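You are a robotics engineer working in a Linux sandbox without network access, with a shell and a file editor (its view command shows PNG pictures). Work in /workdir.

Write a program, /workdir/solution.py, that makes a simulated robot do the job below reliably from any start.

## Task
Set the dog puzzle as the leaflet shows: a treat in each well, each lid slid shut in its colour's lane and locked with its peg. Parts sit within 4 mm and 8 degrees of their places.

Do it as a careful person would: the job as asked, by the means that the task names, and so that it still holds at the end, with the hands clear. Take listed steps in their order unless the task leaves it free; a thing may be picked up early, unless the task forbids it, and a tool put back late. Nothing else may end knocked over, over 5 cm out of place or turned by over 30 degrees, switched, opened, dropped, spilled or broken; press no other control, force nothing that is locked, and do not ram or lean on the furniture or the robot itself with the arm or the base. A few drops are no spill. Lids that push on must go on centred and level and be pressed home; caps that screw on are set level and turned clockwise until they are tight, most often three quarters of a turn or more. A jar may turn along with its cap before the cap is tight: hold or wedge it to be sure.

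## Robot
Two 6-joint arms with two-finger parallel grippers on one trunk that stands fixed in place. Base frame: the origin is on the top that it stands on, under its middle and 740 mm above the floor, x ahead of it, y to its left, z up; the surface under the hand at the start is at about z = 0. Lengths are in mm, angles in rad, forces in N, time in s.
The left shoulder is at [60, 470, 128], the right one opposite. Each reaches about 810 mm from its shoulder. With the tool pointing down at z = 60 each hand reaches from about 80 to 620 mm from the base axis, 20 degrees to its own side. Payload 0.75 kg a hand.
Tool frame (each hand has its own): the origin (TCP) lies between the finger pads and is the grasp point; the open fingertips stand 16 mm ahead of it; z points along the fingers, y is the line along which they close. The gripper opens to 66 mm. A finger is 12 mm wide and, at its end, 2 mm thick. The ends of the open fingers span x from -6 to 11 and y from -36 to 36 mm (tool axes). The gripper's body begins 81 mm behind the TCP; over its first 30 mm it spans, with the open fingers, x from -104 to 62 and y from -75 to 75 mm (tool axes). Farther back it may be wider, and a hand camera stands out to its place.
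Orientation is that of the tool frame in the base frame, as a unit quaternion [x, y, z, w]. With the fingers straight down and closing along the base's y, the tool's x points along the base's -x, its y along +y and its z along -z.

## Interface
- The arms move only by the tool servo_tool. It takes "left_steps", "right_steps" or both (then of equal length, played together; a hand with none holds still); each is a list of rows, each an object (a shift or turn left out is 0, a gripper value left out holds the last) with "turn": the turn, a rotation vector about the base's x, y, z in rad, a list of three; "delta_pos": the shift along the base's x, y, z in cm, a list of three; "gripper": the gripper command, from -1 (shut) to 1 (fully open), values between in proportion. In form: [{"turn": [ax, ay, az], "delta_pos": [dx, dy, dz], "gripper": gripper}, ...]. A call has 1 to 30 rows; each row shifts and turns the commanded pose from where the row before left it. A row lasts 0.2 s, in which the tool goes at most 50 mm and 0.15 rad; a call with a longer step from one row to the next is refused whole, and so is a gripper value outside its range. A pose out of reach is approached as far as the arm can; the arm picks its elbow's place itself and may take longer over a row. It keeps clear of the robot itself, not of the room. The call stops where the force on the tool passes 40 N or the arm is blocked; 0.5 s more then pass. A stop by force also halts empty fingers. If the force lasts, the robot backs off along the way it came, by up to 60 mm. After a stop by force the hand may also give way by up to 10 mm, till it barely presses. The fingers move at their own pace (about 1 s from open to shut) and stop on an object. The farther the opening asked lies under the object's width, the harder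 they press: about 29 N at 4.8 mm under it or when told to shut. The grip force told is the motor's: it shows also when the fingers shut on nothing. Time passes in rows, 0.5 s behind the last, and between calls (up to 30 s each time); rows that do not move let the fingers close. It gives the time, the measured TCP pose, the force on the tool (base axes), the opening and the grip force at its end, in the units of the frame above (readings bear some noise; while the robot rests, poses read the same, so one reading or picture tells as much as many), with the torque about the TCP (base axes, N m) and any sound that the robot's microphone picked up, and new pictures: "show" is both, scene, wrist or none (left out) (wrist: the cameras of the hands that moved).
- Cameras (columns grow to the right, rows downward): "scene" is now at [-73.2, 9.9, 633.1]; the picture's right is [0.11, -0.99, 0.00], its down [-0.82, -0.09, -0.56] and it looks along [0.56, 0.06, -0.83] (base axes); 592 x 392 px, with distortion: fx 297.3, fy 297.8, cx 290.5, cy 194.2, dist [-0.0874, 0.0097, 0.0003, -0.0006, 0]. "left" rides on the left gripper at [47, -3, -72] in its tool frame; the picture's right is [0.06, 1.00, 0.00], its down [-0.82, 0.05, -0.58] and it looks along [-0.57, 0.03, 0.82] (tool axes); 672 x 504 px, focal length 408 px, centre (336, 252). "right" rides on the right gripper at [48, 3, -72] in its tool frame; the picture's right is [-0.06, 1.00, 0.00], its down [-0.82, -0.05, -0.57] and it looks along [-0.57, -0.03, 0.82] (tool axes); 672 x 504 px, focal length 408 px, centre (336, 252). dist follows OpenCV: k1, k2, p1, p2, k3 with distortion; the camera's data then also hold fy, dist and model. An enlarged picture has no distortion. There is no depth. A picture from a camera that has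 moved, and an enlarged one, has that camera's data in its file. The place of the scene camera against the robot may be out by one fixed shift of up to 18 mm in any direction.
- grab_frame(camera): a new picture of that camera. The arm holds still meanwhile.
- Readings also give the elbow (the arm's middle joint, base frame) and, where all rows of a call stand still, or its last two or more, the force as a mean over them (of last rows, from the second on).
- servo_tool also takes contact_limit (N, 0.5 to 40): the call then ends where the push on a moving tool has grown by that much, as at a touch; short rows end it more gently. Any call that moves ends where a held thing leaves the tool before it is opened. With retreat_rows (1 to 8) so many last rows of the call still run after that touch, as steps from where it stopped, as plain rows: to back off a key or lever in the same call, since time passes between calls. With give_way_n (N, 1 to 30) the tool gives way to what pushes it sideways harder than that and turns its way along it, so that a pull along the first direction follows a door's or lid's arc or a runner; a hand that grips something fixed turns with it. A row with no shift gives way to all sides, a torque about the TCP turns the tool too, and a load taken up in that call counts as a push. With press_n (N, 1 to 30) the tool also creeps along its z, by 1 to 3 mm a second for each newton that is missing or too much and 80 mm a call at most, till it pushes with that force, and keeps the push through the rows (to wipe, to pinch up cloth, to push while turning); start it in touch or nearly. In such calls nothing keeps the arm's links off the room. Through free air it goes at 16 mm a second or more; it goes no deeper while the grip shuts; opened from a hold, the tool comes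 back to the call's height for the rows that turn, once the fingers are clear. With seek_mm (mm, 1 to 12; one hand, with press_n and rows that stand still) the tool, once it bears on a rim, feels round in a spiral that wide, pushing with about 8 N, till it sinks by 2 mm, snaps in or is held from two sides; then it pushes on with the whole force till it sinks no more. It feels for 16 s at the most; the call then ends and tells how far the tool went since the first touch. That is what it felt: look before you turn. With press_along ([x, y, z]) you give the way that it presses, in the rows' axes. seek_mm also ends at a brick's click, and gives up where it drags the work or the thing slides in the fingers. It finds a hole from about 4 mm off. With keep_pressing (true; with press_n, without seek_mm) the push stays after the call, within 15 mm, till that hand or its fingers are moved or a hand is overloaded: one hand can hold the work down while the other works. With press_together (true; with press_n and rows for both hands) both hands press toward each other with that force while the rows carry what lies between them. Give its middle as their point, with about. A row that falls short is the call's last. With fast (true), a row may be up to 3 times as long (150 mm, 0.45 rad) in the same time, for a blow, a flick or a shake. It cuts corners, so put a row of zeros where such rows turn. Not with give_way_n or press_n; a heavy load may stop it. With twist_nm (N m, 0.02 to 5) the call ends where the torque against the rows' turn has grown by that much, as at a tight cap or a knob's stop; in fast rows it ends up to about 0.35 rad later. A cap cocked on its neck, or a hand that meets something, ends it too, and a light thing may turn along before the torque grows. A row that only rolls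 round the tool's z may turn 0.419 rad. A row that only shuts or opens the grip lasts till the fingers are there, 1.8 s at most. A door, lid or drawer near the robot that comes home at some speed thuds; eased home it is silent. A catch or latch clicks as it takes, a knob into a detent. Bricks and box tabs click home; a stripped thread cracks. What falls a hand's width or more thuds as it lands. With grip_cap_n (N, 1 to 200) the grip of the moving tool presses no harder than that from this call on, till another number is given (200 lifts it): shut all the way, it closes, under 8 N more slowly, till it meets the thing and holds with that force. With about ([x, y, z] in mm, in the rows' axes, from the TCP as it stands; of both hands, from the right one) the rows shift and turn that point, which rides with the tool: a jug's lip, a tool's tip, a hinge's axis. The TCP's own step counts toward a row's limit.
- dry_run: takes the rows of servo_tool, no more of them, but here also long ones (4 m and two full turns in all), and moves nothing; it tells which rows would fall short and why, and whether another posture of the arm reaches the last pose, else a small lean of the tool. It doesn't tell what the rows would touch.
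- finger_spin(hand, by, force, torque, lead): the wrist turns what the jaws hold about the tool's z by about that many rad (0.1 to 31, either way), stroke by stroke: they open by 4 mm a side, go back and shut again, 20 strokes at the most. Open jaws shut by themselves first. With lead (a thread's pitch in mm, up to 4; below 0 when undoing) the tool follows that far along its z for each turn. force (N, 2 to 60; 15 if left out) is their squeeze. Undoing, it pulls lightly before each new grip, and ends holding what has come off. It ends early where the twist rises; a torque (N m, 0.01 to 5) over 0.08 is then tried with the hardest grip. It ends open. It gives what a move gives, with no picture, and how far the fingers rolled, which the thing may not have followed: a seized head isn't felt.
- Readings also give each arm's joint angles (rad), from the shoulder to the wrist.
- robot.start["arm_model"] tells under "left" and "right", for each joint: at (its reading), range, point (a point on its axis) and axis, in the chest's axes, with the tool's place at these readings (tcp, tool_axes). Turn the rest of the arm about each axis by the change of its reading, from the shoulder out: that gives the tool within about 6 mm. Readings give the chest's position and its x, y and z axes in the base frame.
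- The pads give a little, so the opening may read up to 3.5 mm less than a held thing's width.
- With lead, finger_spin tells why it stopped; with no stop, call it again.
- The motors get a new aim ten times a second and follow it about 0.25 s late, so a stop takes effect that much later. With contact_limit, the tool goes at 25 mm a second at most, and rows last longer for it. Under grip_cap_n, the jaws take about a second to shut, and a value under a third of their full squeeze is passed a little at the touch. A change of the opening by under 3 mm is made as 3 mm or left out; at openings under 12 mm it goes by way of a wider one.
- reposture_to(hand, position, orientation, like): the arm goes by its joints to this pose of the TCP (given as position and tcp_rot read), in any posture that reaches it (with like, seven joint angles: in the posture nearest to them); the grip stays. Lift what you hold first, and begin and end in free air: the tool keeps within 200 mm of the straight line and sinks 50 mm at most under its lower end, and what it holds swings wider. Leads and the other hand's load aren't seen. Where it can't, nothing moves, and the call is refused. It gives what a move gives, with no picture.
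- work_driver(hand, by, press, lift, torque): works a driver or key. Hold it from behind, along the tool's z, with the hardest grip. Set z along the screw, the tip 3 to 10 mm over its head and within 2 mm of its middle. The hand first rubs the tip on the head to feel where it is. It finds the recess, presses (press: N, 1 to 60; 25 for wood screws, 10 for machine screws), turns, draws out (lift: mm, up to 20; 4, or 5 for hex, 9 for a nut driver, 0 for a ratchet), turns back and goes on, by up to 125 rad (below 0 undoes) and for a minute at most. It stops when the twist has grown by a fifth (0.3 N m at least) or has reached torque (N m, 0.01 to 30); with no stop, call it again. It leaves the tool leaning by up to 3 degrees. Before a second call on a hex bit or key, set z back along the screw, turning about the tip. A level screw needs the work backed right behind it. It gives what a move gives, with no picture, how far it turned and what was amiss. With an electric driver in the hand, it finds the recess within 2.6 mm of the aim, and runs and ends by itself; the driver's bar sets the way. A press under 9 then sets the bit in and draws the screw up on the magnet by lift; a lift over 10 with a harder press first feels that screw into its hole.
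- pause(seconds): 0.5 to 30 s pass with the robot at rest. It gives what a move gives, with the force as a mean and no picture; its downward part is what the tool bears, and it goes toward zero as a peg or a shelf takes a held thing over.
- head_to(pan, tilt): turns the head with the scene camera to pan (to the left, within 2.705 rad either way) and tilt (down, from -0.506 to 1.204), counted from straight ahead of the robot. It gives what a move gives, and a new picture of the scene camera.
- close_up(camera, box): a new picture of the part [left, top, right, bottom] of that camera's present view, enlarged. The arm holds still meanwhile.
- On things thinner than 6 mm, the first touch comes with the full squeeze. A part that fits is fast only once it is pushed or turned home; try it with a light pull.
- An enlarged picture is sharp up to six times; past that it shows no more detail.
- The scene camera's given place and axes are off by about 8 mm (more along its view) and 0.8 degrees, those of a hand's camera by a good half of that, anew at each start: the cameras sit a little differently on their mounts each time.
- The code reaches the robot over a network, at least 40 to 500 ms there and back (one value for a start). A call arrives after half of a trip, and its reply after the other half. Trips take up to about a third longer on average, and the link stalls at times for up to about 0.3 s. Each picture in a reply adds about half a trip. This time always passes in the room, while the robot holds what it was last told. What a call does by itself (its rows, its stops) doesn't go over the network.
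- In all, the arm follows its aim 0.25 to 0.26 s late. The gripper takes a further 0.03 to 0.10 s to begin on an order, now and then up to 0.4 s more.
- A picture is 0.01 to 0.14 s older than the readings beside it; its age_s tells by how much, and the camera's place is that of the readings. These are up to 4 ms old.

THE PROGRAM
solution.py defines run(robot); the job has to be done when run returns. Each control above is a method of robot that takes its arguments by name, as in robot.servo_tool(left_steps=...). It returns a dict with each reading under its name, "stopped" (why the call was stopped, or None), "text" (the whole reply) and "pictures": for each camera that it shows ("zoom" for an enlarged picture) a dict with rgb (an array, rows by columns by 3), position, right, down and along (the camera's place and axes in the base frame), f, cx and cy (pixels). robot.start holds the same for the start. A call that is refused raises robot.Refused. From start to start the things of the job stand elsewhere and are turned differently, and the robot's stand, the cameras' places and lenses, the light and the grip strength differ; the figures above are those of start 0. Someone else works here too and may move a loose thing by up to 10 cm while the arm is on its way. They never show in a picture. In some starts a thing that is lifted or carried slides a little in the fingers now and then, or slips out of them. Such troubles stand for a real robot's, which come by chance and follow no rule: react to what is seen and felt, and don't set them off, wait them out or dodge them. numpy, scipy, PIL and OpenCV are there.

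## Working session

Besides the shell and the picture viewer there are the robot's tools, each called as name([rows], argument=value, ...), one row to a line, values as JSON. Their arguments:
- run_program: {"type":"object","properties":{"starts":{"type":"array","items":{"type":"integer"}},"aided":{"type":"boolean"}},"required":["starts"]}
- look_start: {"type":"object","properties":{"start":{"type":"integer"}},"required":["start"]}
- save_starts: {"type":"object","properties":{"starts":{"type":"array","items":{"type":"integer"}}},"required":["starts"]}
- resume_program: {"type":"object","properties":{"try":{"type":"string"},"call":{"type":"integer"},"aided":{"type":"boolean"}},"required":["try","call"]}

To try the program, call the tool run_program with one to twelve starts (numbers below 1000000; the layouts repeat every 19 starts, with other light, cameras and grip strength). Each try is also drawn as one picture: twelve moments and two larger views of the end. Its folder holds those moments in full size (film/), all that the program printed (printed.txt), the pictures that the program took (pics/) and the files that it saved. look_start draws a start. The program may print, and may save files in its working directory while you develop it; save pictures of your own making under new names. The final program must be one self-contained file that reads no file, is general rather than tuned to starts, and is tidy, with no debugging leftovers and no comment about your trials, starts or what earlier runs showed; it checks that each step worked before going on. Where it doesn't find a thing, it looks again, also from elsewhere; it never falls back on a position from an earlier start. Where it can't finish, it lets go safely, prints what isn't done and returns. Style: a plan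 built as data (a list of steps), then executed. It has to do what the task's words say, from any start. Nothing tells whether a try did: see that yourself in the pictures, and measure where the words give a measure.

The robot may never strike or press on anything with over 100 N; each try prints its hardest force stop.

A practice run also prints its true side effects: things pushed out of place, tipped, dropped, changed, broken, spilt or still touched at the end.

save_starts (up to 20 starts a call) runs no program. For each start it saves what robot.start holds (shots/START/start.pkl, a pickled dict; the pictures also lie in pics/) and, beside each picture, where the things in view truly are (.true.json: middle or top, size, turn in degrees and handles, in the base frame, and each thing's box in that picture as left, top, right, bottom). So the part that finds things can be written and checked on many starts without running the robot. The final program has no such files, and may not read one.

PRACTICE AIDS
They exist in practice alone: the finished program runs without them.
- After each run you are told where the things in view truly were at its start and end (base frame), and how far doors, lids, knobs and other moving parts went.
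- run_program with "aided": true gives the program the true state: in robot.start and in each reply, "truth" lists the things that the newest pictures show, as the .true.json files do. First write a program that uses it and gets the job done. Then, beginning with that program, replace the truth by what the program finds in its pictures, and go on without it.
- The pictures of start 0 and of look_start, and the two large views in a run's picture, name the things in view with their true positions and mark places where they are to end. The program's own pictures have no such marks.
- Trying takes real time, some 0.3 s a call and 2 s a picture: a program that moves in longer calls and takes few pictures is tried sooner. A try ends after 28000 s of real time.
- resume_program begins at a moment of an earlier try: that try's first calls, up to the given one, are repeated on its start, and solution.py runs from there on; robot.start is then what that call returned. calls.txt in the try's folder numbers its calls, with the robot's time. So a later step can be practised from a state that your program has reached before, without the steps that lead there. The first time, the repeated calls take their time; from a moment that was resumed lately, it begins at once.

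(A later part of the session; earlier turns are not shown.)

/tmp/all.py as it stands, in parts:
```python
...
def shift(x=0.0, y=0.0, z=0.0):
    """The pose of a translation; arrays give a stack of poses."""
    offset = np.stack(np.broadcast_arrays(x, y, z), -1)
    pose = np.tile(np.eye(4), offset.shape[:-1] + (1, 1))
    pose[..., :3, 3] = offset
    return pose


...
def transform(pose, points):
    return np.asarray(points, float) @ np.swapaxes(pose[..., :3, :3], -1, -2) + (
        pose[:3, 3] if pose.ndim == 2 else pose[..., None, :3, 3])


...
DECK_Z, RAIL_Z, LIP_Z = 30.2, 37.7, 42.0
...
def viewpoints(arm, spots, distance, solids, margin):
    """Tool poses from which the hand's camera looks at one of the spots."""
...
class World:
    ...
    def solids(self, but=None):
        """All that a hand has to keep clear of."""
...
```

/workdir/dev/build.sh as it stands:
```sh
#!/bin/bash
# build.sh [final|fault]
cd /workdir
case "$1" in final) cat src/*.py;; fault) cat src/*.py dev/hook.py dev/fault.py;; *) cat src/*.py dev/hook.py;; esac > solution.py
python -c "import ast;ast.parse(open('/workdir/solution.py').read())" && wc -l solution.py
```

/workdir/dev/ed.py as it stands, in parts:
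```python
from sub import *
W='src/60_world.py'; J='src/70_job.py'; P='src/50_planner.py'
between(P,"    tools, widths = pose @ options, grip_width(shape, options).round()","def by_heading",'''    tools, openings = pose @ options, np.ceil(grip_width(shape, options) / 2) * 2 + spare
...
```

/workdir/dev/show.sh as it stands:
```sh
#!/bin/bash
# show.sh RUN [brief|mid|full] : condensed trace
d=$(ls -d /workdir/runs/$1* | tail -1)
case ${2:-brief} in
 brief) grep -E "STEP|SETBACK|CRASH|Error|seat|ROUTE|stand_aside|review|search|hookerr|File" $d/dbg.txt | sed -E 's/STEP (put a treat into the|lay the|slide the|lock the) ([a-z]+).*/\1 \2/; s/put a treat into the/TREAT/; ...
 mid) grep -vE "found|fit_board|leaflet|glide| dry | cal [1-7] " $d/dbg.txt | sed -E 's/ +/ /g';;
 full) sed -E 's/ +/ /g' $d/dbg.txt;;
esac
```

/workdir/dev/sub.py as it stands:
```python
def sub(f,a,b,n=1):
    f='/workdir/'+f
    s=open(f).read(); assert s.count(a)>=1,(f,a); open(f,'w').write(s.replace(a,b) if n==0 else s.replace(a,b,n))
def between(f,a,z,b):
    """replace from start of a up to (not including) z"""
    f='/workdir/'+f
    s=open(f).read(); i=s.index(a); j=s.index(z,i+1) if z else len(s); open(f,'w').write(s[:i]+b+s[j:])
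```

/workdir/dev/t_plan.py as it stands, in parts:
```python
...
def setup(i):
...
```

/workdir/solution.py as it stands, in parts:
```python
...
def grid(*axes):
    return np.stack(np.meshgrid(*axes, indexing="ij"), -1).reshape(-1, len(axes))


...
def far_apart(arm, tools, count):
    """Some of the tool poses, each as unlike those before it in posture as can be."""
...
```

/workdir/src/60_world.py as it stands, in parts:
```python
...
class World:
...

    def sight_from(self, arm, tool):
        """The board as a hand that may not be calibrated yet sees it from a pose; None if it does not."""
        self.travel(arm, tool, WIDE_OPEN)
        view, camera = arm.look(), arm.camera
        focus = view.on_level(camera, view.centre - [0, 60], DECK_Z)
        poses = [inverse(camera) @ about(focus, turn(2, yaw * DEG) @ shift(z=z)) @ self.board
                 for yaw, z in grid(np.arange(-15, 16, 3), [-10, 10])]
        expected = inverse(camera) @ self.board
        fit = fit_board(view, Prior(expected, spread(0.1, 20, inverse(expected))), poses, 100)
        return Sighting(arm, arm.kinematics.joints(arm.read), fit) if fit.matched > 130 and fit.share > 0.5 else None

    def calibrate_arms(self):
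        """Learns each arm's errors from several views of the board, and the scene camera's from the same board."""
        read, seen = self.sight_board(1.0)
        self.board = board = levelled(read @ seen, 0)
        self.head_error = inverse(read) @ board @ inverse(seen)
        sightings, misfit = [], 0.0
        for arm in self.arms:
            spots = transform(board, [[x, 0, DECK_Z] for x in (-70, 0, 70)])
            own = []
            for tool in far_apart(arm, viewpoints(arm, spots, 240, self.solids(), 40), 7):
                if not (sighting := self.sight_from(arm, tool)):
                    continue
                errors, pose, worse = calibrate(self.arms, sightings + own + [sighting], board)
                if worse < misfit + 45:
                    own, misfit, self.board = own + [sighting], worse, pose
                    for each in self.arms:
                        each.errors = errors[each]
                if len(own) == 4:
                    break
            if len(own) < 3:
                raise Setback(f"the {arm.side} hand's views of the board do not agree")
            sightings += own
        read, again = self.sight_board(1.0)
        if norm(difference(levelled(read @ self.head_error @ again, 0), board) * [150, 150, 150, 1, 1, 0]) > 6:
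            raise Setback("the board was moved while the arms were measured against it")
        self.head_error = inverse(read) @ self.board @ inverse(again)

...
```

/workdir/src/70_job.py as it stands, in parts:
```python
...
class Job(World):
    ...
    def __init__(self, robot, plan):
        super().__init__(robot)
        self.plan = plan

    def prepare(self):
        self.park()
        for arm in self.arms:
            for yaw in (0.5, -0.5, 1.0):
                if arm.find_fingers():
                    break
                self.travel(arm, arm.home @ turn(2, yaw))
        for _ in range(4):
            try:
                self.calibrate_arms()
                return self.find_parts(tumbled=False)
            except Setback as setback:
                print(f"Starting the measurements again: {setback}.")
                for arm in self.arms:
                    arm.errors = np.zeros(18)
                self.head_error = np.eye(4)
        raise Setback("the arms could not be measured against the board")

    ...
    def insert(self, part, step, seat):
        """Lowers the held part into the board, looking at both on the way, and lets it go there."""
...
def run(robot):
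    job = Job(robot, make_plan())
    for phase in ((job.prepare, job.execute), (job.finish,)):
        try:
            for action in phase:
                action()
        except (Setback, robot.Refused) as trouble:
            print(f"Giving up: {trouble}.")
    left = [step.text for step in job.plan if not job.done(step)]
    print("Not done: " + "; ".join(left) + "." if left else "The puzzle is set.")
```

View /workdir/runs/019_start115/film.png

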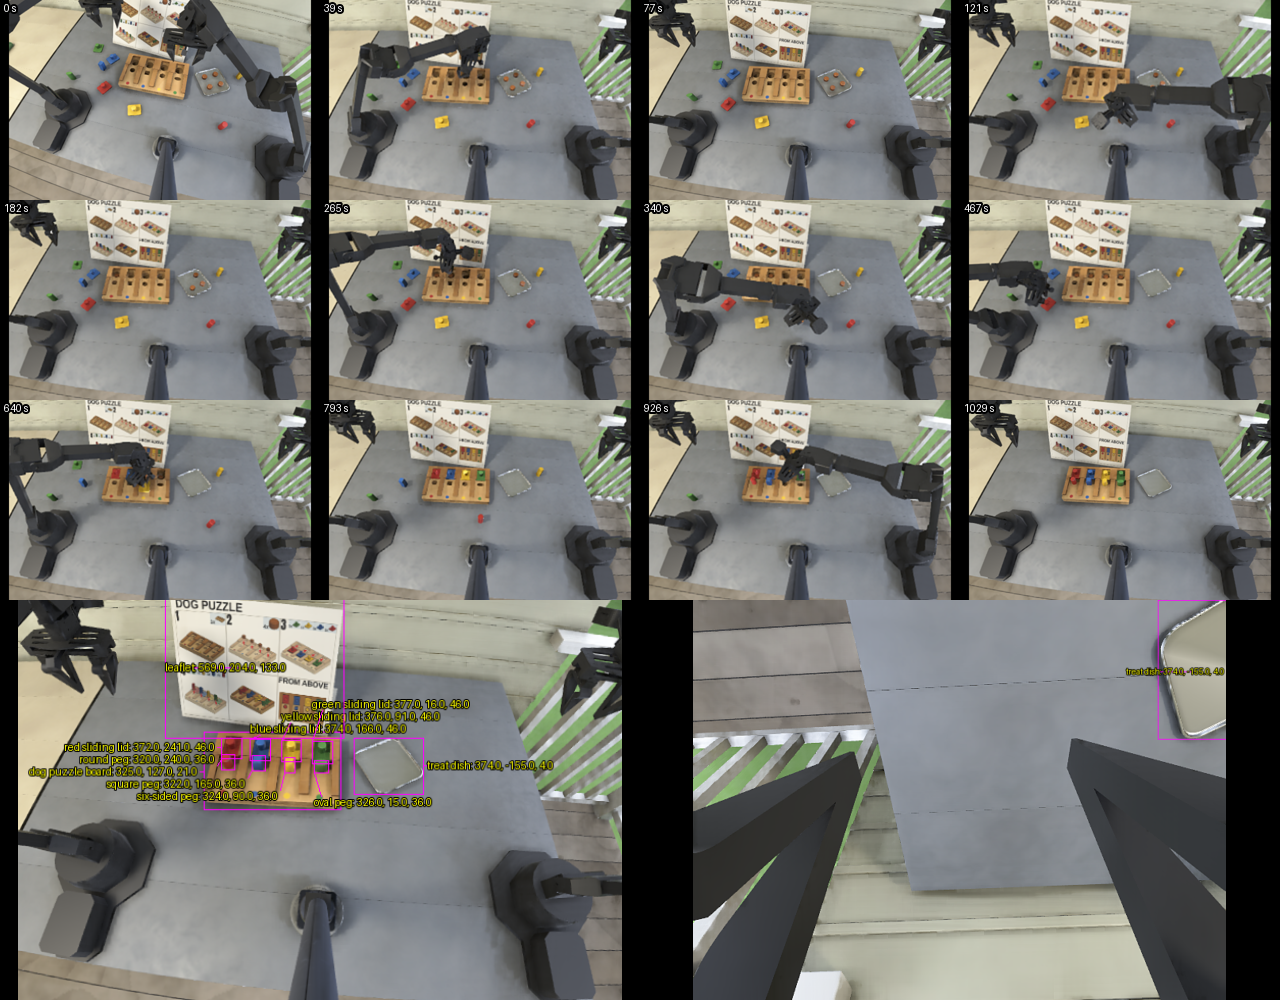

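run_program(starts=[114,116,117,118,100,101,102,106,107,108,111,112])

```text
start 114: the program ran to its end; ended at 914 s after 587 calls; force stops 0; side effects: none; picture: runs/020_start114/film.png
truly, at the start (base frame, mm): dog puzzle board middle [366.0, -55.0, 21.0], turned -100.0 degrees; dog treat middle [376.0, -308.0, 12.0], turned -124.0 degrees; red sliding lid middle [547.0, 329.0, 16.0], turned 119.0 degrees; round peg middle [95.0, -77.0, 26.0], turned -64.0 degrees; dog treat middle [343.0, -358.0, 12.0], turned -124.0 degrees; blue sliding lid middle [135.0, 270.0, 16.0], turned -102.0 degrees; square peg middle [296.0, 231.0, 26.0], turned -22.0 degrees; dog treat middle [426.0, -341.0, 12.0], turned -124.0 degrees; yellow sliding lid middle [178.0, -65.0, 16.0], turned -33.0 degrees; six-sided peg middle [135.0, -152.0, 26.0], turned 75.0 degrees; dog treat middle [392.0, -391.0, 12.0], turned -124.0 degrees; green sliding lid middle [194.0, 104.0, 16.0], turned 29.0 degrees; oval peg middle [386.0, 209.0, 26.0], turned -101.0 degrees; treat dish middle [384.0, -349.0, 4.0], turned -124.0 degrees; leaflet middle [646.0, 12.0, 133.0], turned -97.0 degrees
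truly, at the end (base frame, mm): dog puzzle board middle [366.0, -55.0, 21.0], turned -100.0 degrees; red sliding lid middle [435.0, 49.0, 46.0], turned 80.0 degrees; round peg middle [384.0, 57.0, 36.0], turned -32.0 degrees; blue sliding lid middle [422.0, -26.0, 46.0], turned 82.0 degrees; square peg middle [371.0, -18.0, 36.0], turned -10.0 degrees; yellow sliding lid middle [409.0, -100.0, 46.0], turned -100.0 degrees; six-sided peg middle [359.0, -92.0, 36.0], turned 80.0 degrees; green sliding lid middle [397.0, -174.0, 46.0], turned 81.0 degrees; oval peg middle [347.0, -166.0, 36.0], turned -100.0 degrees; treat dish middle [384.0, -349.0, 4.0], turned -124.0 degrees
The puzzle is set.

start 116: the program ran to its end; ended at 959 s after 536 calls; force stops 0; side effects: none; picture: runs/020_start116/film.png
truly, at the start (base frame, mm): dog puzzle board middle [251.0, -2.0, 21.0], turned -15.0 degrees; dog treat middle [377.0, -257.0, 12.0], turned -97.0 degrees; red sliding lid middle [303.0, 280.0, 16.0], turned -100.0 degrees; round peg middle [160.0, -174.0, 26.0], turned 167.0 degrees; dog treat middle [370.0, -317.0, 12.0], turned -97.0 degrees; blue sliding lid middle [568.0, 229.0, 16.0], turned -64.0 degrees; square peg middle [334.0, 350.0, 26.0], turned -115.0 degrees; dog treat middle [437.0, -264.0, 12.0], turned -97.0 degrees; yellow sliding lid middle [137.0, 274.0, 16.0], turned -4.0 degrees; six-sided peg middle [298.0, -176.0, 26.0], turned -93.0 degrees; dog treat middle [430.0, -324.0, 12.0], turned -97.0 degrees; green sliding lid middle [375.0, 186.0, 16.0], turned 24.0 degrees; oval peg middle [444.0, 243.0, 26.0], turned -144.0 degrees; treat dish middle [403.0, -291.0, 4.0], turned -97.0 degrees; leaflet middle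 [637.0, -56.0, 133.0], turned -100.0 degrees
truly, at the end (base frame, mm): dog puzzle board middle [251.0, -2.0, 21.0], turned -15.0 degrees; dog treat middle [154.0, 73.0, 18.0], turned 158.0 degrees; red sliding lid middle [155.0, 74.0, 46.0], turned -15.0 degrees; round peg middle [141.0, 25.0, 36.0], turned 168.0 degrees; dog treat middle [299.0, 34.0, 18.0], turned -131.0 degrees; blue sliding lid middle [228.0, 55.0, 46.0], turned -15.0 degrees; square peg middle [214.0, 7.0, 36.0], turned 165.0 degrees; dog treat middle [227.0, 54.0, 18.0], turned 175.0 degrees; yellow sliding lid middle [300.0, 37.0, 46.0], turned 165.0 degrees; six-sided peg middle [286.0, -13.0, 36.0], turned -75.0 degrees; dog treat middle [372.0, 16.0, 18.0], turned 11.0 degrees; green sliding lid middle [373.0, 17.0, 46.0], turned -15.0 degrees; oval peg middle [359.0, -32.0, 36.0], turned 166.0 degrees; treat dish middle [403.0, -291.0, 4.0], turned -97.0 degrees
The puzzle is set.

start 117: the program ran to its end; ended at 1057 s after 612 calls; force stops 0; side effects: none; picture: runs/020_start117/film.png
truly, at the start (base frame, mm): dog puzzle board middle [348.0, 52.0, 21.0], turned -87.0 degrees; dog treat middle [326.0, -209.0, 12.0], turned -74.0 degrees; red sliding lid middle [508.0, 308.0, 16.0], turned 82.0 degrees; round peg middle [188.0, -115.0, 26.0], turned 54.0 degrees; dog treat middle [342.0, -266.0, 12.0], turned -74.0 degrees; blue sliding lid middle [291.0, 490.0, 16.0], turned 17.0 degrees; square peg middle [192.0, 170.0, 26.0], turned -125.0 degrees; dog treat middle [383.0, -192.0, 12.0], turned -74.0 degrees; yellow sliding lid middle [171.0, 85.0, 16.0], turned -154.0 degrees; six-sided peg middle [484.0, -149.0, 26.0], turned 50.0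 degrees; dog treat middle [400.0, -250.0, 12.0], turned -74.0 degrees; green sliding lid middle [173.0, 270.0, 16.0], turned -108.0 degrees; oval peg middle [177.0, -1.0, 26.0], turned 75.0 degrees; treat dish middle [363.0, -229.0, 4.0], turned -74.0 degrees; leaflet middle [650.0, -13.0, 133.0], turned -94.0 degrees
truly, at the end (base frame, mm): dog puzzle board middle [348.0, 52.0, 21.0], turned -87.0 degrees; red sliding lid middle [393.0, 167.0, 46.0], turned -87.0 degrees; round peg middle [341.0, 165.0, 36.0], turned 84.0 degrees; blue sliding lid middle [396.0, 92.0, 46.0], turned -87.0 degrees; square peg middle [345.0, 90.0, 36.0], turned -177.0 degrees; yellow sliding lid middle [400.0, 18.0, 46.0], turned 93.0 degrees; six-sided peg middle [349.0, 15.0, 36.0], turned 93.0 degrees; green sliding lid middle [404.0, -58.0, 46.0], turned 93.0 degrees; oval peg middle [353.0, -61.0, 36.0], turned 92.0 degrees; treat dish middle [363.0, -229.0, 4.0], turned -74.0 degrees
The puzzle is set.

start 118: the program ran to its end; ended at 1027 s after 677 calls; force stops 0; side effects: none; picture: runs/020_start118/film.png
truly, at the start (base frame, mm): dog puzzle board middle [354.0, 22.0, 21.0], turned -15.0 degrees; dog treat middle [285.0, -238.0, 12.0], turned -86.0 degrees; red sliding lid middle [412.0, 428.0, 16.0], turned -179.0 degrees; round peg middle [439.0, -208.0, 26.0], turned -114.0 degrees; dog treat middle [290.0, -298.0, 12.0], turned -86.0 degrees; blue sliding lid middle [322.0, 263.0, 16.0], turned -164.0 degrees; square peg middle [242.0, 414.0, 26.0], turned 80.0 degrees; dog treat middle [345.0, -233.0, 12.0], turned -86.0 degrees; yellow sliding lid middle [302.0, 397.0, 16.0], turned -5.0 degrees; six-sided peg middle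 [47.0, -108.0, 26.0], turned -42.0 degrees; dog treat middle [349.0, -293.0, 12.0], turned -86.0 degrees; green sliding lid middle [487.0, 266.0, 16.0], turned 137.0 degrees; oval peg middle [258.0, 242.0, 26.0], turned -169.0 degrees; treat dish middle [317.0, -266.0, 4.0], turned -86.0 degrees; leaflet middle [660.0, 152.0, 133.0], turned -91.0 degrees
truly, at the end (base frame, mm): dog puzzle board middle [354.0, 23.0, 21.0], turned -15.0 degrees; dog treat middle [329.0, 80.0, 18.0], turned -73.0 degrees; red sliding lid middle [259.0, 100.0, 46.0], turned 165.0 degrees; round peg middle [245.0, 51.0, 36.0], turned -64.0 degrees; blue sliding lid middle [331.0, 81.0, 46.0], turned 165.0 degrees; square peg middle [317.0, 32.0, 36.0], turned 165.0 degrees; dog treat middle [257.0, 97.0, 18.0], turned 173.0 degrees; yellow sliding lid middle [404.0, 61.0, 46.0], turned -15.0 degrees; six-sided peg middle [389.0, 11.0, 36.0], turned -16.0 degrees; green sliding lid middle [476.0, 40.0, 46.0], turned 165.0 degrees; oval peg middle [461.0, -8.0, 36.0], turned -16.0 degrees; treat dish middle [317.0, -266.0, 4.0], turned -86.0 degrees
The puzzle is set.

start 100: the program ran to its end; ended at 1098 s after 585 calls; force stops 0; side effects: none; picture: runs/020_start100/film.png
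truly, at the start (base frame, mm): dog puzzle board middle [244.0, -10.0, 21.0], turned -90.0 degrees; dog treat middle [329.0, -245.0, 12.0], turned -116.0 degrees; red sliding lid middle [152.0, 361.0, 16.0], turned -171.0 degrees; round peg middle [383.0, -108.0, 26.0], turned 158.0 degrees; dog treat middle [303.0, -299.0, 12.0], turned -116.0 degrees; blue sliding lid middle [-65.0, 173.0, 16.0], turned 6.0 degrees; square peg middle [157.0, 191.0, 26.0], turned -110.0 degrees; dog treat middle [383.0, -272.0, 12.0], turned -116.0 degrees; yellow sliding lid middle [262.0, 261.0, 16.0], turned -33.0 degrees; six-sided peg middle [97.0, -43.0, 26.0], turned -79.0 degrees; dog treat middle [357.0, -326.0, 12.0], turned -116.0 degrees; green sliding lid middle [55.0, 94.0, 16.0], turned 66.0 degrees; oval peg middle [414.0, 149.0, 26.0], turned 157.0 degrees; leaflet middle [554.0, -101.0, 133.0], turned -91.0 degrees; treat dish middle [343.0, -285.0, 4.0], turned -116.0 degrees
truly, at the end (base frame, mm): dog puzzle board middle [244.0, -10.0, 21.0], turned -90.0 degrees; dog treat middle [292.0, 102.0, 18.0], turned -63.0 degrees; red sliding lid middle [294.0, 103.0, 46.0], turned 90.0 degrees; round peg middle [243.0, 102.0, 36.0], turned -173.0 degrees; blue sliding lid middle [294.0, 28.0, 46.0], turned 90.0 degrees; square peg middle [243.0, 27.0, 36.0], turned 90.0 degrees; yellow sliding lid middle [294.0, -47.0, 46.0], turned -90.0 degrees; six-sided peg middle [243.0, -47.0, 36.0], turned -90.0 degrees; green sliding lid middle [294.0, -122.0, 46.0], turned 90.0 degrees; oval peg middle [243.0, -122.0, 36.0], turned 91.0 degrees; treat dish middle [343.0, -285.0, 4.0], turned -116.0 degrees; leaflet middle [554.0, -101.0, 133.0], turned -91.0 degrees
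The puzzle is set.

start 101: the program ran to its end; ended at 907 s after 567 calls; force stops 0; side effects: none; picture: runs/020_start101/film.png
truly, at the start (base frame, mm): dog puzzle board middle [294.0, -10.0, 21.0], turned -90.0 degrees; dog treat middle [201.0, -269.0, 12.0], turned -80.0 degrees; red sliding lid middle [364.0, 205.0, 16.0], turned -47.0 degrees; round peg middle [433.0, 47.0, 26.0], turned -77.0 degrees; dog treat middle [212.0, -328.0, 12.0], turned -80.0 degrees; blue sliding lid middle [337.0, 303.0, 16.0], turned -162.0 degrees; square peg middle [152.0, 28.0, 26.0], turned -94.0 degrees; dog treat middle [260.0, -259.0, 12.0], turned -80.0 degrees; yellow sliding lid middle [213.0, 244.0, 16.0], turned -45.0 degrees; six-sided peg middle [119.0, -294.0, 26.0], turned -102.0 degrees; dog treat middle [271.0, -318.0, 12.0], turned -80.0 degrees; green sliding lid middle [233.0, 374.0, 16.0], turned -65.0 degrees; oval peg middle [139.0, 174.0, 26.0], turned 15.0 degrees; treat dish middle [236.0, -294.0, 4.0], turned -80.0 degrees; leaflet middle [594.0, -30.0, 133.0], turned -90.0 degrees
truly, at the end (base frame, mm): dog puzzle board middle [294.0, -10.0, 21.0], turned -90.0 degrees; red sliding lid middle [344.0, 103.0, 46.0], turned -90.0 degrees; round peg middle [293.0, 103.0, 36.0], turned -77.0 degrees; blue sliding lid middle [344.0, 27.0, 46.0], turned 90.0 degrees; square peg middle [293.0, 28.0, 36.0], turned 0.0 degrees; yellow sliding lid middle [344.0, -47.0, 46.0], turned -90.0 degrees; six-sided peg middle [293.0, -48.0, 36.0], turned 150.0 degrees; green sliding lid middle [344.0, -122.0, 46.0], turned 90.0 degrees; oval peg middle [293.0, -123.0, 36.0], turned 90.0 degrees; treat dish middle [236.0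, -294.0, 4.0], turned -80.0 degrees
The puzzle is set.

start 102: the program ran to its end; ended at 1268 s after 663 calls; force stops 0; side effects: none; picture: runs/020_start102/film.png
truly, at the start (base frame, mm): dog puzzle board middle [358.0, 104.0, 21.0], turned 176.0 degrees; dog treat middle [265.0, -191.0, 12.0], turned -87.0 degrees; red sliding lid middle [396.0, 451.0, 16.0], turned 11.0 degrees; round peg middle [517.0, -146.0, 26.0], turned 109.0 degrees; dog treat middle [269.0, -251.0, 12.0], turned -87.0 degrees; blue sliding lid middle [173.0, 313.0, 16.0], turned -21.0 degrees; square peg middle [124.0, 223.0, 26.0], turned 174.0 degrees; dog treat middle [325.0, -188.0, 12.0], turned -87.0 degrees; yellow sliding lid middle [220.0, 445.0, 16.0], turned 75.0 degrees; six-sided peg middle [430.0, -57.0, 26.0], turned 84.0 degrees; dog treat middle [328.0, -248.0, 12.0], turned -87.0 degrees; green sliding lid middle [578.0, 324.0, 16.0], turned -27.0 degrees; oval peg middle [320.0, -58.0, 26.0], turned 147.0 degrees; treat dish middle [297.0, -220.0, 4.0], turned -87.0 degrees; leaflet middle [653.0, 39.0, 133.0], turned -91.0 degrees
truly, at the end (base frame, mm): dog puzzle board middle [358.0, 104.0, 21.0], turned 176.0 degrees; red sliding lid middle [466.0, 46.0, 46.0], turned -4.0 degrees; round peg middle [471.0, 97.0, 36.0], turned 179.0 degrees; blue sliding lid middle [393.0, 51.0, 46.0], turned -4.0 degrees; square peg middle [395.0, 102.0, 36.0], turned -94.0 degrees; yellow sliding lid middle [318.0, 57.0, 46.0], turned 177.0 degrees; six-sided peg middle [321.0, 107.0, 36.0], turned 116.0 degrees; green sliding lid middle [242.0, 62.0, 46.0], turned 176.0 degrees; oval peg middle [246.0, 113.0, 36.0], turned -4.0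 degrees; treat dish middle [297.0, -220.0, 4.0], turned -87.0 degrees
The puzzle is set.

start 106: the program ran to its end; ended at 859 s after 574 calls; force stops 0; side effects: none; picture: runs/020_start106/film.png
truly, at the start (base frame, mm): dog puzzle board middle [360.0, -49.0, 21.0], turned -88.0 degrees; dog treat middle [354.0, -340.0, 12.0], turned -85.0 degrees; red sliding lid middle [116.0, -17.0, 16.0], turned 48.0 degrees; round peg middle [270.0, -376.0, 26.0], turned -54.0 degrees; dog treat middle [360.0, -400.0, 12.0], turned -85.0 degrees; blue sliding lid middle [291.0, 211.0, 16.0], turned 61.0 degrees; square peg middle [216.0, 76.0, 26.0], turned -104.0 degrees; dog treat middle [414.0, -335.0, 12.0], turned -85.0 degrees; yellow sliding lid middle [147.0, 296.0, 16.0], turned 68.0 degrees; six-sided peg middle [520.0, -304.0, 26.0], turned 81.0 degrees; dog treat middle [419.0, -394.0, 12.0], turned -85.0 degrees; green sliding lid middle [501.0, -28.0, 16.0], turned 6.0 degrees; oval peg middle [175.0, -169.0, 26.0], turned 143.0 degrees; treat dish middle [387.0, -367.0, 4.0], turned -85.0 degrees
truly, at the end (base frame, mm): dog puzzle board middle [360.0, -49.0, 21.0], turned -88.0 degrees; red sliding lid middle [406.0, 65.0, 46.0], turned 92.0 degrees; round peg middle [355.0, 64.0, 36.0], turned 112.0 degrees; blue sliding lid middle [409.0, -10.0, 46.0], turned -88.0 degrees; square peg middle [357.0, -11.0, 36.0], turned -178.0 degrees; yellow sliding lid middle [412.0, -85.0, 46.0], turned -88.0 degrees; six-sided peg middle [361.0, -86.0, 36.0], turned -28.0 degrees; green sliding lid middle [414.0, -159.0, 46.0], turned -88.0 degrees; oval peg middle [363.0, -161.0, 36.0], turned 92.0 degrees; treat dish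 middle [387.0, -367.0, 4.0], turned -85.0 degrees
The puzzle is set.

start 107: the program ran to its end; ended at 924 s after 570 calls; force stops 0; side effects: none; picture: runs/020_start107/film.png
truly, at the start (base frame, mm): dog puzzle board middle [172.0, 13.0, 21.0], turned 91.0 degrees; dog treat middle [301.0, -215.0, 12.0], turned -118.0 degrees; red sliding lid middle [368.0, 35.0, 16.0], turned -94.0 degrees; round peg middle [415.0, -116.0, 26.0], turned -133.0 degrees; dog treat middle [273.0, -268.0, 12.0], turned -118.0 degrees; blue sliding lid middle [130.0, 301.0, 16.0], turned -85.0 degrees; square peg middle [437.0, 180.0, 26.0], turned -43.0 degrees; dog treat middle [354.0, -243.0, 12.0], turned -118.0 degrees; yellow sliding lid middle [428.0, 350.0, 16.0], turned -24.0 degrees; six-sided peg middle [481.0, -251.0, 26.0], turned 34.0 degrees; dog treat middle [326.0, -296.0, 12.0], turned -118.0 degrees; green sliding lid middle [332.0, 203.0, 16.0], turned -88.0 degrees; oval peg middle [309.0, 326.0, 26.0], turned -115.0 degrees; treat dish middle [313.0, -256.0, 4.0], turned -118.0 degrees; leaflet middle [668.0, 12.0, 133.0], turned -89.0 degrees
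truly, at the end (base frame, mm): dog puzzle board middle [172.0, 13.0, 21.0], turned 91.0 degrees; dog treat middle [125.0, -99.0, 18.0], turned 47.0 degrees; red sliding lid middle [123.0, -100.0, 46.0], turned -89.0 degrees; round peg middle [174.0, -100.0, 36.0], turned 136.0 degrees; blue sliding lid middle [122.0, -26.0, 46.0], turned 91.0 degrees; square peg middle [173.0, -24.0, 36.0], turned 91.0 degrees; yellow sliding lid middle [121.0, 50.0, 46.0], turned -89.0 degrees; six-sided peg middle [172.0, 51.0, 36.0], turned 150.0 degrees; green sliding lid middle [120.0, 124.0, 46.0], turned 91.0 degrees; oval peg middle [170.0, 126.0, 36.0], turned 91.0 degrees; treat dish middle [313.0, -256.0, 4.0], turned -118.0 degrees
The puzzle is set.

start 108: the program ran to its end; ended at 949 s after 605 calls; force stops 0; side effects: none; picture: runs/020_start108/film.png
truly, at the start (base frame, mm): dog puzzle board middle [320.0, -99.0, 21.0], turned 8.0 degrees; dog treat middle [385.0, -311.0, 12.0], turned -92.0 degrees; red sliding lid middle [240.0, 117.0, 16.0], turned -47.0 degrees; round peg middle [289.0, -359.0, 26.0], turned -25.0 degrees; dog treat middle [383.0, -371.0, 12.0], turned -92.0 degrees; blue sliding lid middle [399.0, 163.0, 16.0], turned -29.0 degrees; square peg middle [80.0, 26.0, 26.0], turned -20.0 degrees; dog treat middle [445.0, -313.0, 12.0], turned -92.0 degrees; yellow sliding lid middle [293.0, 395.0, 16.0], turned -86.0 degrees; six-sided peg middle [520.0, -275.0, 26.0], turned -178.0 degrees; dog treat middle [443.0, -373.0, 12.0], turned -92.0 degrees; green sliding lid middle [149.0, 315.0, 16.0], turned 64.0 degrees; oval peg middle [406.0, 81.0, 26.0], turned -127.0 degrees; treat dish middle [414.0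, -342.0, 4.0], turned -92.0 degrees; leaflet middle [653.0, -127.0, 133.0], turned -92.0 degrees
truly, at the end (base frame, mm): dog puzzle board middle [320.0, -99.0, 21.0], turned 8.0 degrees; red sliding lid middle [201.0, -66.0, 46.0], turned -172.0 degrees; round peg middle [209.0, -117.0, 36.0], turned -33.0 degrees; dog treat middle [351.0, -46.0, 18.0], turned -37.0 degrees; blue sliding lid middle [276.0, -55.0, 46.0], turned 8.0 degrees; square peg middle [283.0, -106.0, 36.0], turned 98.0 degrees; dog treat middle [276.0, -57.0, 18.0], turned 23.0 degrees; yellow sliding lid middle [349.0, -45.0, 46.0], turned -172.0 degrees; six-sided peg middle [357.0, -95.0, 36.0], turned -52.0 degrees; dog treat middle [426.0, -36.0, 18.0], turned 73.0 degrees; green sliding lid middle [424.0, -34.0, 46.0], turned 8.0 degrees; oval peg middle [431.0, -84.0, 36.0], turned -171.0 degrees; treat dish middle [414.0, -342.0, 4.0], turned -92.0 degrees
While trying to lay the blue lid into its lane: the blue lid is not where it was.
The puzzle is set.

start 111: the program ran to its end; ended at 1088 s after 619 calls; force stops 0; side effects: none; picture: runs/020_start111/film.png
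truly, at the start (base frame, mm): dog puzzle board middle [359.0, 36.0, 21.0], turned 73.0 degrees; dog treat middle [392.0, -231.0, 12.0], turned -71.0 degrees; red sliding lid middle [406.0, 338.0, 16.0], turned -77.0 degrees; round peg middle [303.0, -182.0, 26.0], turned 106.0 degrees; dog treat middle [412.0, -288.0, 12.0], turned -71.0 degrees; blue sliding lid middle [160.0, 342.0, 16.0], turned 71.0 degrees; square peg middle [113.0, 171.0, 26.0], turned 146.0 degrees; dog treat middle [449.0, -212.0, 12.0], turned -71.0 degrees; yellow sliding lid middle [314.0, 448.0, 16.0], turned 113.0 degrees; six-sided peg middle [116.0, -125.0, 26.0], turned -58.0 degrees; dog treat middle [469.0, -268.0, 12.0], turned -71.0 degrees; green sliding lid middle [258.0, 349.0, 16.0], turned 149.0 degrees; oval peg middle [353.0, 251.0, 26.0], turned 172.0 degrees; treat dish middle [430.0, -250.0, 4.0], turned -71.0 degrees; leaflet middle [608.0, 68.0, 133.0], turned -91.0 degrees
truly, at the end (base frame, mm): dog puzzle board middle [359.0, 36.0, 21.0], turned 73.0 degrees; dog treat middle [303.0, 15.0, 18.0], turned -13.0 degrees; red sliding lid middle [279.0, -57.0, 46.0], turned 73.0 degrees; round peg middle [327.0, -72.0, 36.0], turned 163.0 degrees; dog treat middle [345.0, 158.0, 18.0], turned 101.0 degrees; blue sliding lid middle [300.0, 15.0, 46.0], turned -107.0 degrees; square peg middle [348.0, 0.0, 36.0], turned -17.0 degrees; dog treat middle [280.0, -58.0, 18.0], turned 28.0 degrees; yellow sliding lid middle [321.0, 86.0, 46.0], turned 73.0 degrees; six-sided peg middle [370.0, 72.0, 36.0], turned 13.0 degrees; dog treat middle [322.0, 87.0, 18.0], turned 12.0 degrees; green sliding lid middle [343.0, 157.0, 46.0], turned 73.0 degrees; oval peg middle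 [392.0, 144.0, 36.0], turned -106.0 degrees; treat dish middle [430.0, -250.0, 4.0], turned -71.0 degrees
While trying to lay the red lid into its lane: the red lid is not where it was.
The puzzle is set.

start 112: the program ran to its end; ended at 1121 s after 641 calls; force stops 0; side effects: none; picture: runs/020_start112/film.png
truly, at the start (base frame, mm): dog puzzle board middle [341.0, -11.0, 21.0], turned 4.0 degrees; dog treat middle [307.0, -289.0, 12.0], turned -103.0 degrees; red sliding lid middle [344.0, 206.0, 16.0], turned 160.0 degrees; round peg middle [188.0, -175.0, 26.0], turned -147.0 degrees; dog treat middle [293.0, -347.0, 12.0], turned -103.0 degrees; blue sliding lid middle [430.0, 293.0, 16.0], turned 155.0 degrees; square peg middle [470.0, 158.0, 26.0], turned -74.0 degrees; dog treat middle [365.0, -303.0, 12.0], turned -103.0 degrees; yellow sliding lid middle [161.0, 322.0, 16.0], turned -23.0 degrees; six-sided peg middle [323.0, -199.0, 26.0], turned -63.0 degrees; dog treat middle [352.0, -361.0, 12.0], turned -103.0 degrees; green sliding lid middle [249.0, 345.0, 16.0], turned -12.0 degrees; oval peg middle [301.0, 129.0, 26.0], turned 121.0 degrees; treat dish middle [329.0, -325.0, 4.0], turned -103.0 degrees; leaflet middle [628.0, -57.0, 133.0], turned -89.0 degrees
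truly, at the end (base frame, mm): dog puzzle board middle [341.0, -11.0, 21.0], turned 4.0 degrees; dog treat middle [225.0, 30.0, 18.0], turned -41.0 degrees; red sliding lid middle [226.0, 32.0, 46.0], turned -176.0 degrees; round peg middle [230.0, -20.0, 36.0], turned -100.0 degrees; blue sliding lid middle [300.0, 37.0, 46.0], turned -176.0 degrees; square peg middle [304.0, -14.0, 36.0], turned -86.0 degrees; yellow sliding lid middle [375.0, 42.0, 46.0], turned -176.0 degrees; six-sided peg middle [378.0, -9.0, 36.0], turned -56.0 degrees; green sliding lid middle [451.0, 47.0, 46.0], turned -176.0 degrees; oval peg middle [453.0, -4.0, 36.0], turned 5.0 degrees; treat dish middle [329.0, -325.0, 4.0], turned -103.0 degrees
The puzzle is set.
```

```bash
cd /workdir/dev; python rep.py 020 2>&1 | grep -v "weak  board" | cut -c1-170 | head -70
```

```text
== 020_start100 treats [] cals 8 chi 19.0 maxF 19
   435 entry retry lock the red lid with its peg
== 020_start101 treats [] cals 8 chi 13.5 maxF 20
== 020_start102 treats [] cals 8 chi 11.5 maxF 18
== 020_start106 treats [] cals 8 chi 26.0 maxF 21
   468 entry retry lock the blue lid with its peg
== 020_start107 treats [] cals 8 chi 9.1 maxF 17
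   216 entry retry lay the red lid into its lane
== 020_start108 treats [] cals 8 chi 16.1 maxF 19
   200 SETBACK set_part the blue lid is not where it was
== 020_start111 treats [] cals 8 chi 20.0 maxF 20
   212 SETBACK set_part the red lid is not where it was
== 020_start112 treats [] cals 8 chi 11.1 maxF 23
== 020_start114 treats [] cals 8 chi 40.5 maxF 18
== 020_start116 treats [] cals 8 chi 19.2 maxF 22
== 020_start117 treats [] cals 8 chi 17.9 maxF 21
== 020_start118 treats [] cals 8 chi 17.7 maxF 21
```

```bash
cd /workdir/dev; for r in 108 111; do echo "== $r"; ./show.sh 020_start$r mid | awk '$1>=190 && $1<=228' | cut -c1-150 | head -24; grep -E "found (blue|red) lid" ../runs/020_start$r/dbg.txt | cut -c1-100; done
```

```text
== 108
 192 325 board 400/438 197/298 265/393 (327.1 -98.5 -0.2) h8.6 t0.1
 192 325 part 63/64 seat (-112.5 49.9 30.6) h0.1 t0.1 
 192 325 STEP lay the blue lid into its lane
 192 325 plan left lean -30 span 430
 195 335 part 133/160 134/160 (404.3 164.6 -2.2) h151.0 t0.1
 195 335 plan left lean -30 span 429
 200 345 part 0/136 None
 200 345 SETBACK set_part the blue lid is not where it was
 200 345 recover
 204 353 scene board (326.5 -98.5 0.0) h8.6 t0.0
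 205 355 STEP lay the blue lid into its lane
 205 355 plan left lean -30 span 485
 207 361 part 125/160 125/160 (462.5 156.8 0.9) h150.3 t0.0
 207 361 plan left lean -30 span 484
 212 371 part 107/137 37/131 (462.5 156.4 0.5) h149.9 t0.0
 216 377 grip 0.0 -> 20.4 28.3
 218 380 load 144/147 143/147 pad (0.2 -0.8 16.3) lean -30.8 side 0.0 (462.8 154.0 79.5) h149.5 t0.3
 218 380 insert
 220 384 load 145/147 145/147 pad (0.3 -0.8 16.5) lean -31.1 side -0.1 (296.4 -120.5 87.8) h-171.7 t3.7
 220 384 board 140/159 63/121 74/159 (326.9 -98.7 0.3) h8.6 t0.1
 226 389 load 142/147 142/147 pad (0.1 -0.6 16.4) lean -31.2 side -0.2 (293.4 -123.9 47.4) h-170.9 t1.1
 226 389 board 129/166 58/140 60/146 (327.5 -98.3 1.0) h8.6 t0.3
  30   76   found red lid (246.1 117.4 0.0) h135.0 t0.0
  30   76   found blue lid (404.8 165.8 0.0) h150.0 t0.0
 205  355   found blue lid (462.3 156.8 0.0) h150.0 t0.0
== 111
 190 358 load 94/104 96/104 pad (-0.1 -0.2 11.1) lean 0.1 side 0.1 (159.0 -1.5 79.5) h45.3 t0.5
 190 358 insert
 192 364 load 95/104 96/105 pad (-0.1 -0.4 10.9) lean 0.5 side 0.2 (348.2 150.6 89.1) h177.6 t3.8
 192 364 board 99/108 1/19 67/141 (366.4 34.3 0.3) h73.6 t0.0
 196 369 load 94/104 96/104 pad (-0.1 -0.4 11.2) lean 0.8 side 0.2 (351.4 156.4 50.8) h178.6 t0.4
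 196 369 board 63/89 1/13 40/111 (366.2 34.4 0.0) h73.7 t0.0
 201 376 grip 31.4 -> 31.2 0.1
 204 379 board 117/136 1/15 81/226 (366.2 34.6 -0.1) h73.6 t0.0
 204 379 part 57/126 57/126 seat (112.9 48.4 10.0) h-0.1 t0.1 
 204 379 STEP lay the red lid into its lane
 204 379 plan left lean -20 span 320
 206 383 part 145/160 144/160 (412.6 337.1 0.9) h102.5 t0.0
 206 383 plan left lean -20 span 321
 212 397 part 0/117 None
 212 397 SETBACK set_part the red lid is not where it was
 212 397 recover
 216 404 scene board (365.6 34.9 0.0) h73.6 t0.0
 217 406 STEP lay the red lid into its lane
 217 406 plan left lean -0 span 423
 219 414 part 133/139 134/139 (420.7 275.5 0.8) h95.0 t0.1
 219 414 plan left lean -30 span 498
 221 416 part 134/160 138/160 (422.6 275.7 -0.1) h94.9 t0.1
 221 416 plan left lean -30 span 499
 226 426 part 113/116 18/172 (421.0 274.4 0.9) h95.2 t0.1
  31   93   found red lid (412.4 338.8 0.0) h105.0 t0.0
  31   93   found blue lid (166.1 341.1 0.0) h75.0 t0.0
 217  406   found red lid (420.1 275.5 0.0) h90.0 t0.0
 217  406   found blue lid (165.6 340.3 0.0) h75.0 t0.0
```

```bash
cd /workdir/dev; cat > /tmp/e.py <<'EOF'
import sys; sys.path.insert(0,'/workdir/dev')
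from sub import *
sub('src/70_job.py','''        self.plan = plan

''','''        self.plan = plan
        self.setbacks = (Setback, robot.Refused, ValueError, cv2.error)     # the last two from a fit that breaks down

''')
sub('src/70_job.py','except Setback as setback:','except self.setbacks as setback:',0)
sub('src/70_job.py','''        except (Setback, robot.Refused) as trouble:
            print(f"Giving up: {trouble}.")''','''        except job.setbacks as setback:
            print(f"Giving up: {setback}.")''')
EOF
python /tmp/e.py; grep -n "setbacks" ../src/70_job.py
cat > t18.py <<'EOF'
from t_plan import *
rng=np.random.default_rng(0)
for i in range(19):
    j=setup(i); B=j.board; out=[]
    for p in j.parts: p.pose=None
    for d in [(0,0),(0,100),(0,-100),(70,70),(70,-70),(100,0),(-60,0)]:
        j.board=shift(*d)@B
        spots=transform(j.board,[[x,0,DECK_Z] for x in (-70,0,70)])
        out.append('/'.join(str(len(viewpoints(a,spots,240,j.solids(),40))) for a in j.arms))
    print(i,B[:2,3].round(),' '.join(out))
EOF
timeout 500 python t18.py
```

```text
65:        self.setbacks = (Setback, robot.Refused, ValueError, cv2.error)     # the last two from a fit that breaks down
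78:            except self.setbacks as setback:
121:        except self.setbacks as setback:
144:            except self.setbacks as setback:
449:        except job.setbacks as setback:
0 [366. -55.] 49/143 134/62 15/220 64/51 12/149 24/75 78/180
1 [325. 127.] 223/29 248/8 145/94 216/7 119/40 146/13 234/36
2 [251.  -2.] 134/144 223/35 38/224 187/44 49/192 97/93 111/127
3 [348.  52.] 152/61 228/20 65/149 167/16 54/79 84/30 182/84
4 [354.  22.] 120/61 208/20 38/178 133/20 37/84 62/35 147/91
5 [244. -10.] 135/155 221/60 51/229 181/71 57/197 100/116 125/143
6 [294. -10.] 119/140 212/52 41/223 148/53 41/170 71/84 139/155
7 [358. 104.] 196/26 240/6 93/84 193/6 82/35 116/14 221/36
8 [347. -80.] 35/178 113/82 12/238 51/75 10/183 19/113 44/207
9 [ 361. -124.] 23/208 66/115 3/247 32/95 3/200 9/127 29/231
10 [310. -34.] 97/161 188/67 28/231 119/61 27/181 46/95 112/177
11 [360. -49.] 61/141 142/60 18/223 75/45 17/149 26/71 83/176
12 [172.  13.] 139/117 205/39 62/194 215/70 91/197 150/123 65/53
13 [320. -99.] 36/211 111/114 11/245 50/105 9/215 19/144 36/222
14 [323. -36.] 86/157 184/64 26/229 109/58 26/171 41/91 107/175
15 [409.   5.] 72/69 155/23 25/147 72/19 21/71 30/27 112/103
16 [359.  36.] 131/71 220/23 44/156 138/19 37/88 54/33 167/96
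17 [341. -11.] 86/114 196/34 25/209 110/33 27/134 41/58 111/141
18 [268.  47.] 187/80 242/23 63/186 219/28 67/127 135/55 174/73
```

```bash
cd /workdir/dev; cat > /tmp/e.py <<'EOF'
import sys; sys.path.insert(0,'/workdir/dev')
from sub import *
sub('src/60_world.py','''            spots = transform(board, [[x, 0, DECK_Z] for x in (-70, 0, 70)])
            own = []
            for tool in far_apart(arm, viewpoints(arm, spots, 240, self.solids(), 40), 7):
''','''            own = []
            for tool in far_apart(arm, self.board_viewpoints(arm), 7):
''')
sub('src/60_world.py','''    def sight_from(self, arm, tool):
''','''    def board_viewpoints(self, arm):
        """Tool poses from which a hand sees the board's middle or, if that is far away, its nearer end."""
        for xs, ys in (([-70, 0, 70], [0]), ([-130, -70, 0, 70, 130], [-50, 0, 50])):
            tools = viewpoints(arm, transform(self.board, grid(xs, ys, [DECK_Z])), 240, self.solids(), 40)
            if len(tools) >= 20:
                break
        return tools

    def sight_from(self, arm, tool):
''')
EOF
python /tmp/e.py
cat > t18.py <<'EOF'
from t_plan import *
for i in (1,7,8,9,13):
    j=setup(i); B=j.board; out=[]
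    for p in j.parts: p.pose=None
    for d in [(0,0),(0,100),(0,-100),(70,70),(70,-70),(100,0),(-60,0)]:
        j.board=shift(*d)@B
        out.append('/'.join(str(len(j.board_viewpoints(a))) for a in j.arms))
    print(i,B[:2,3].round(),' '.join(out))
EOF
timeout 500 python t18.py; cd ..; dev/build.sh; sed -i 's/if len(tools) >= 20:/if len(tools) >= 40:/' solution.py; grep -n "len(tools) >= " solution.py
```

```text
1 [325. 127.] 223/29 248/58 145/94 216/52 119/40 146/95 234/36
7 [358. 104.] 196/26 240/32 93/84 193/36 82/35 116/82 221/36
8 [347. -80.] 35/178 113/82 46/238 51/75 51/183 110/113 44/207
9 [ 361. -124.] 23/208 66/115 23/247 32/95 22/200 56/127 29/231
13 [320. -99.] 36/211 111/114 40/245 50/105 49/215 105/144 36/222
2053 solution.py
1370:            if len(tools) >= 40:
```

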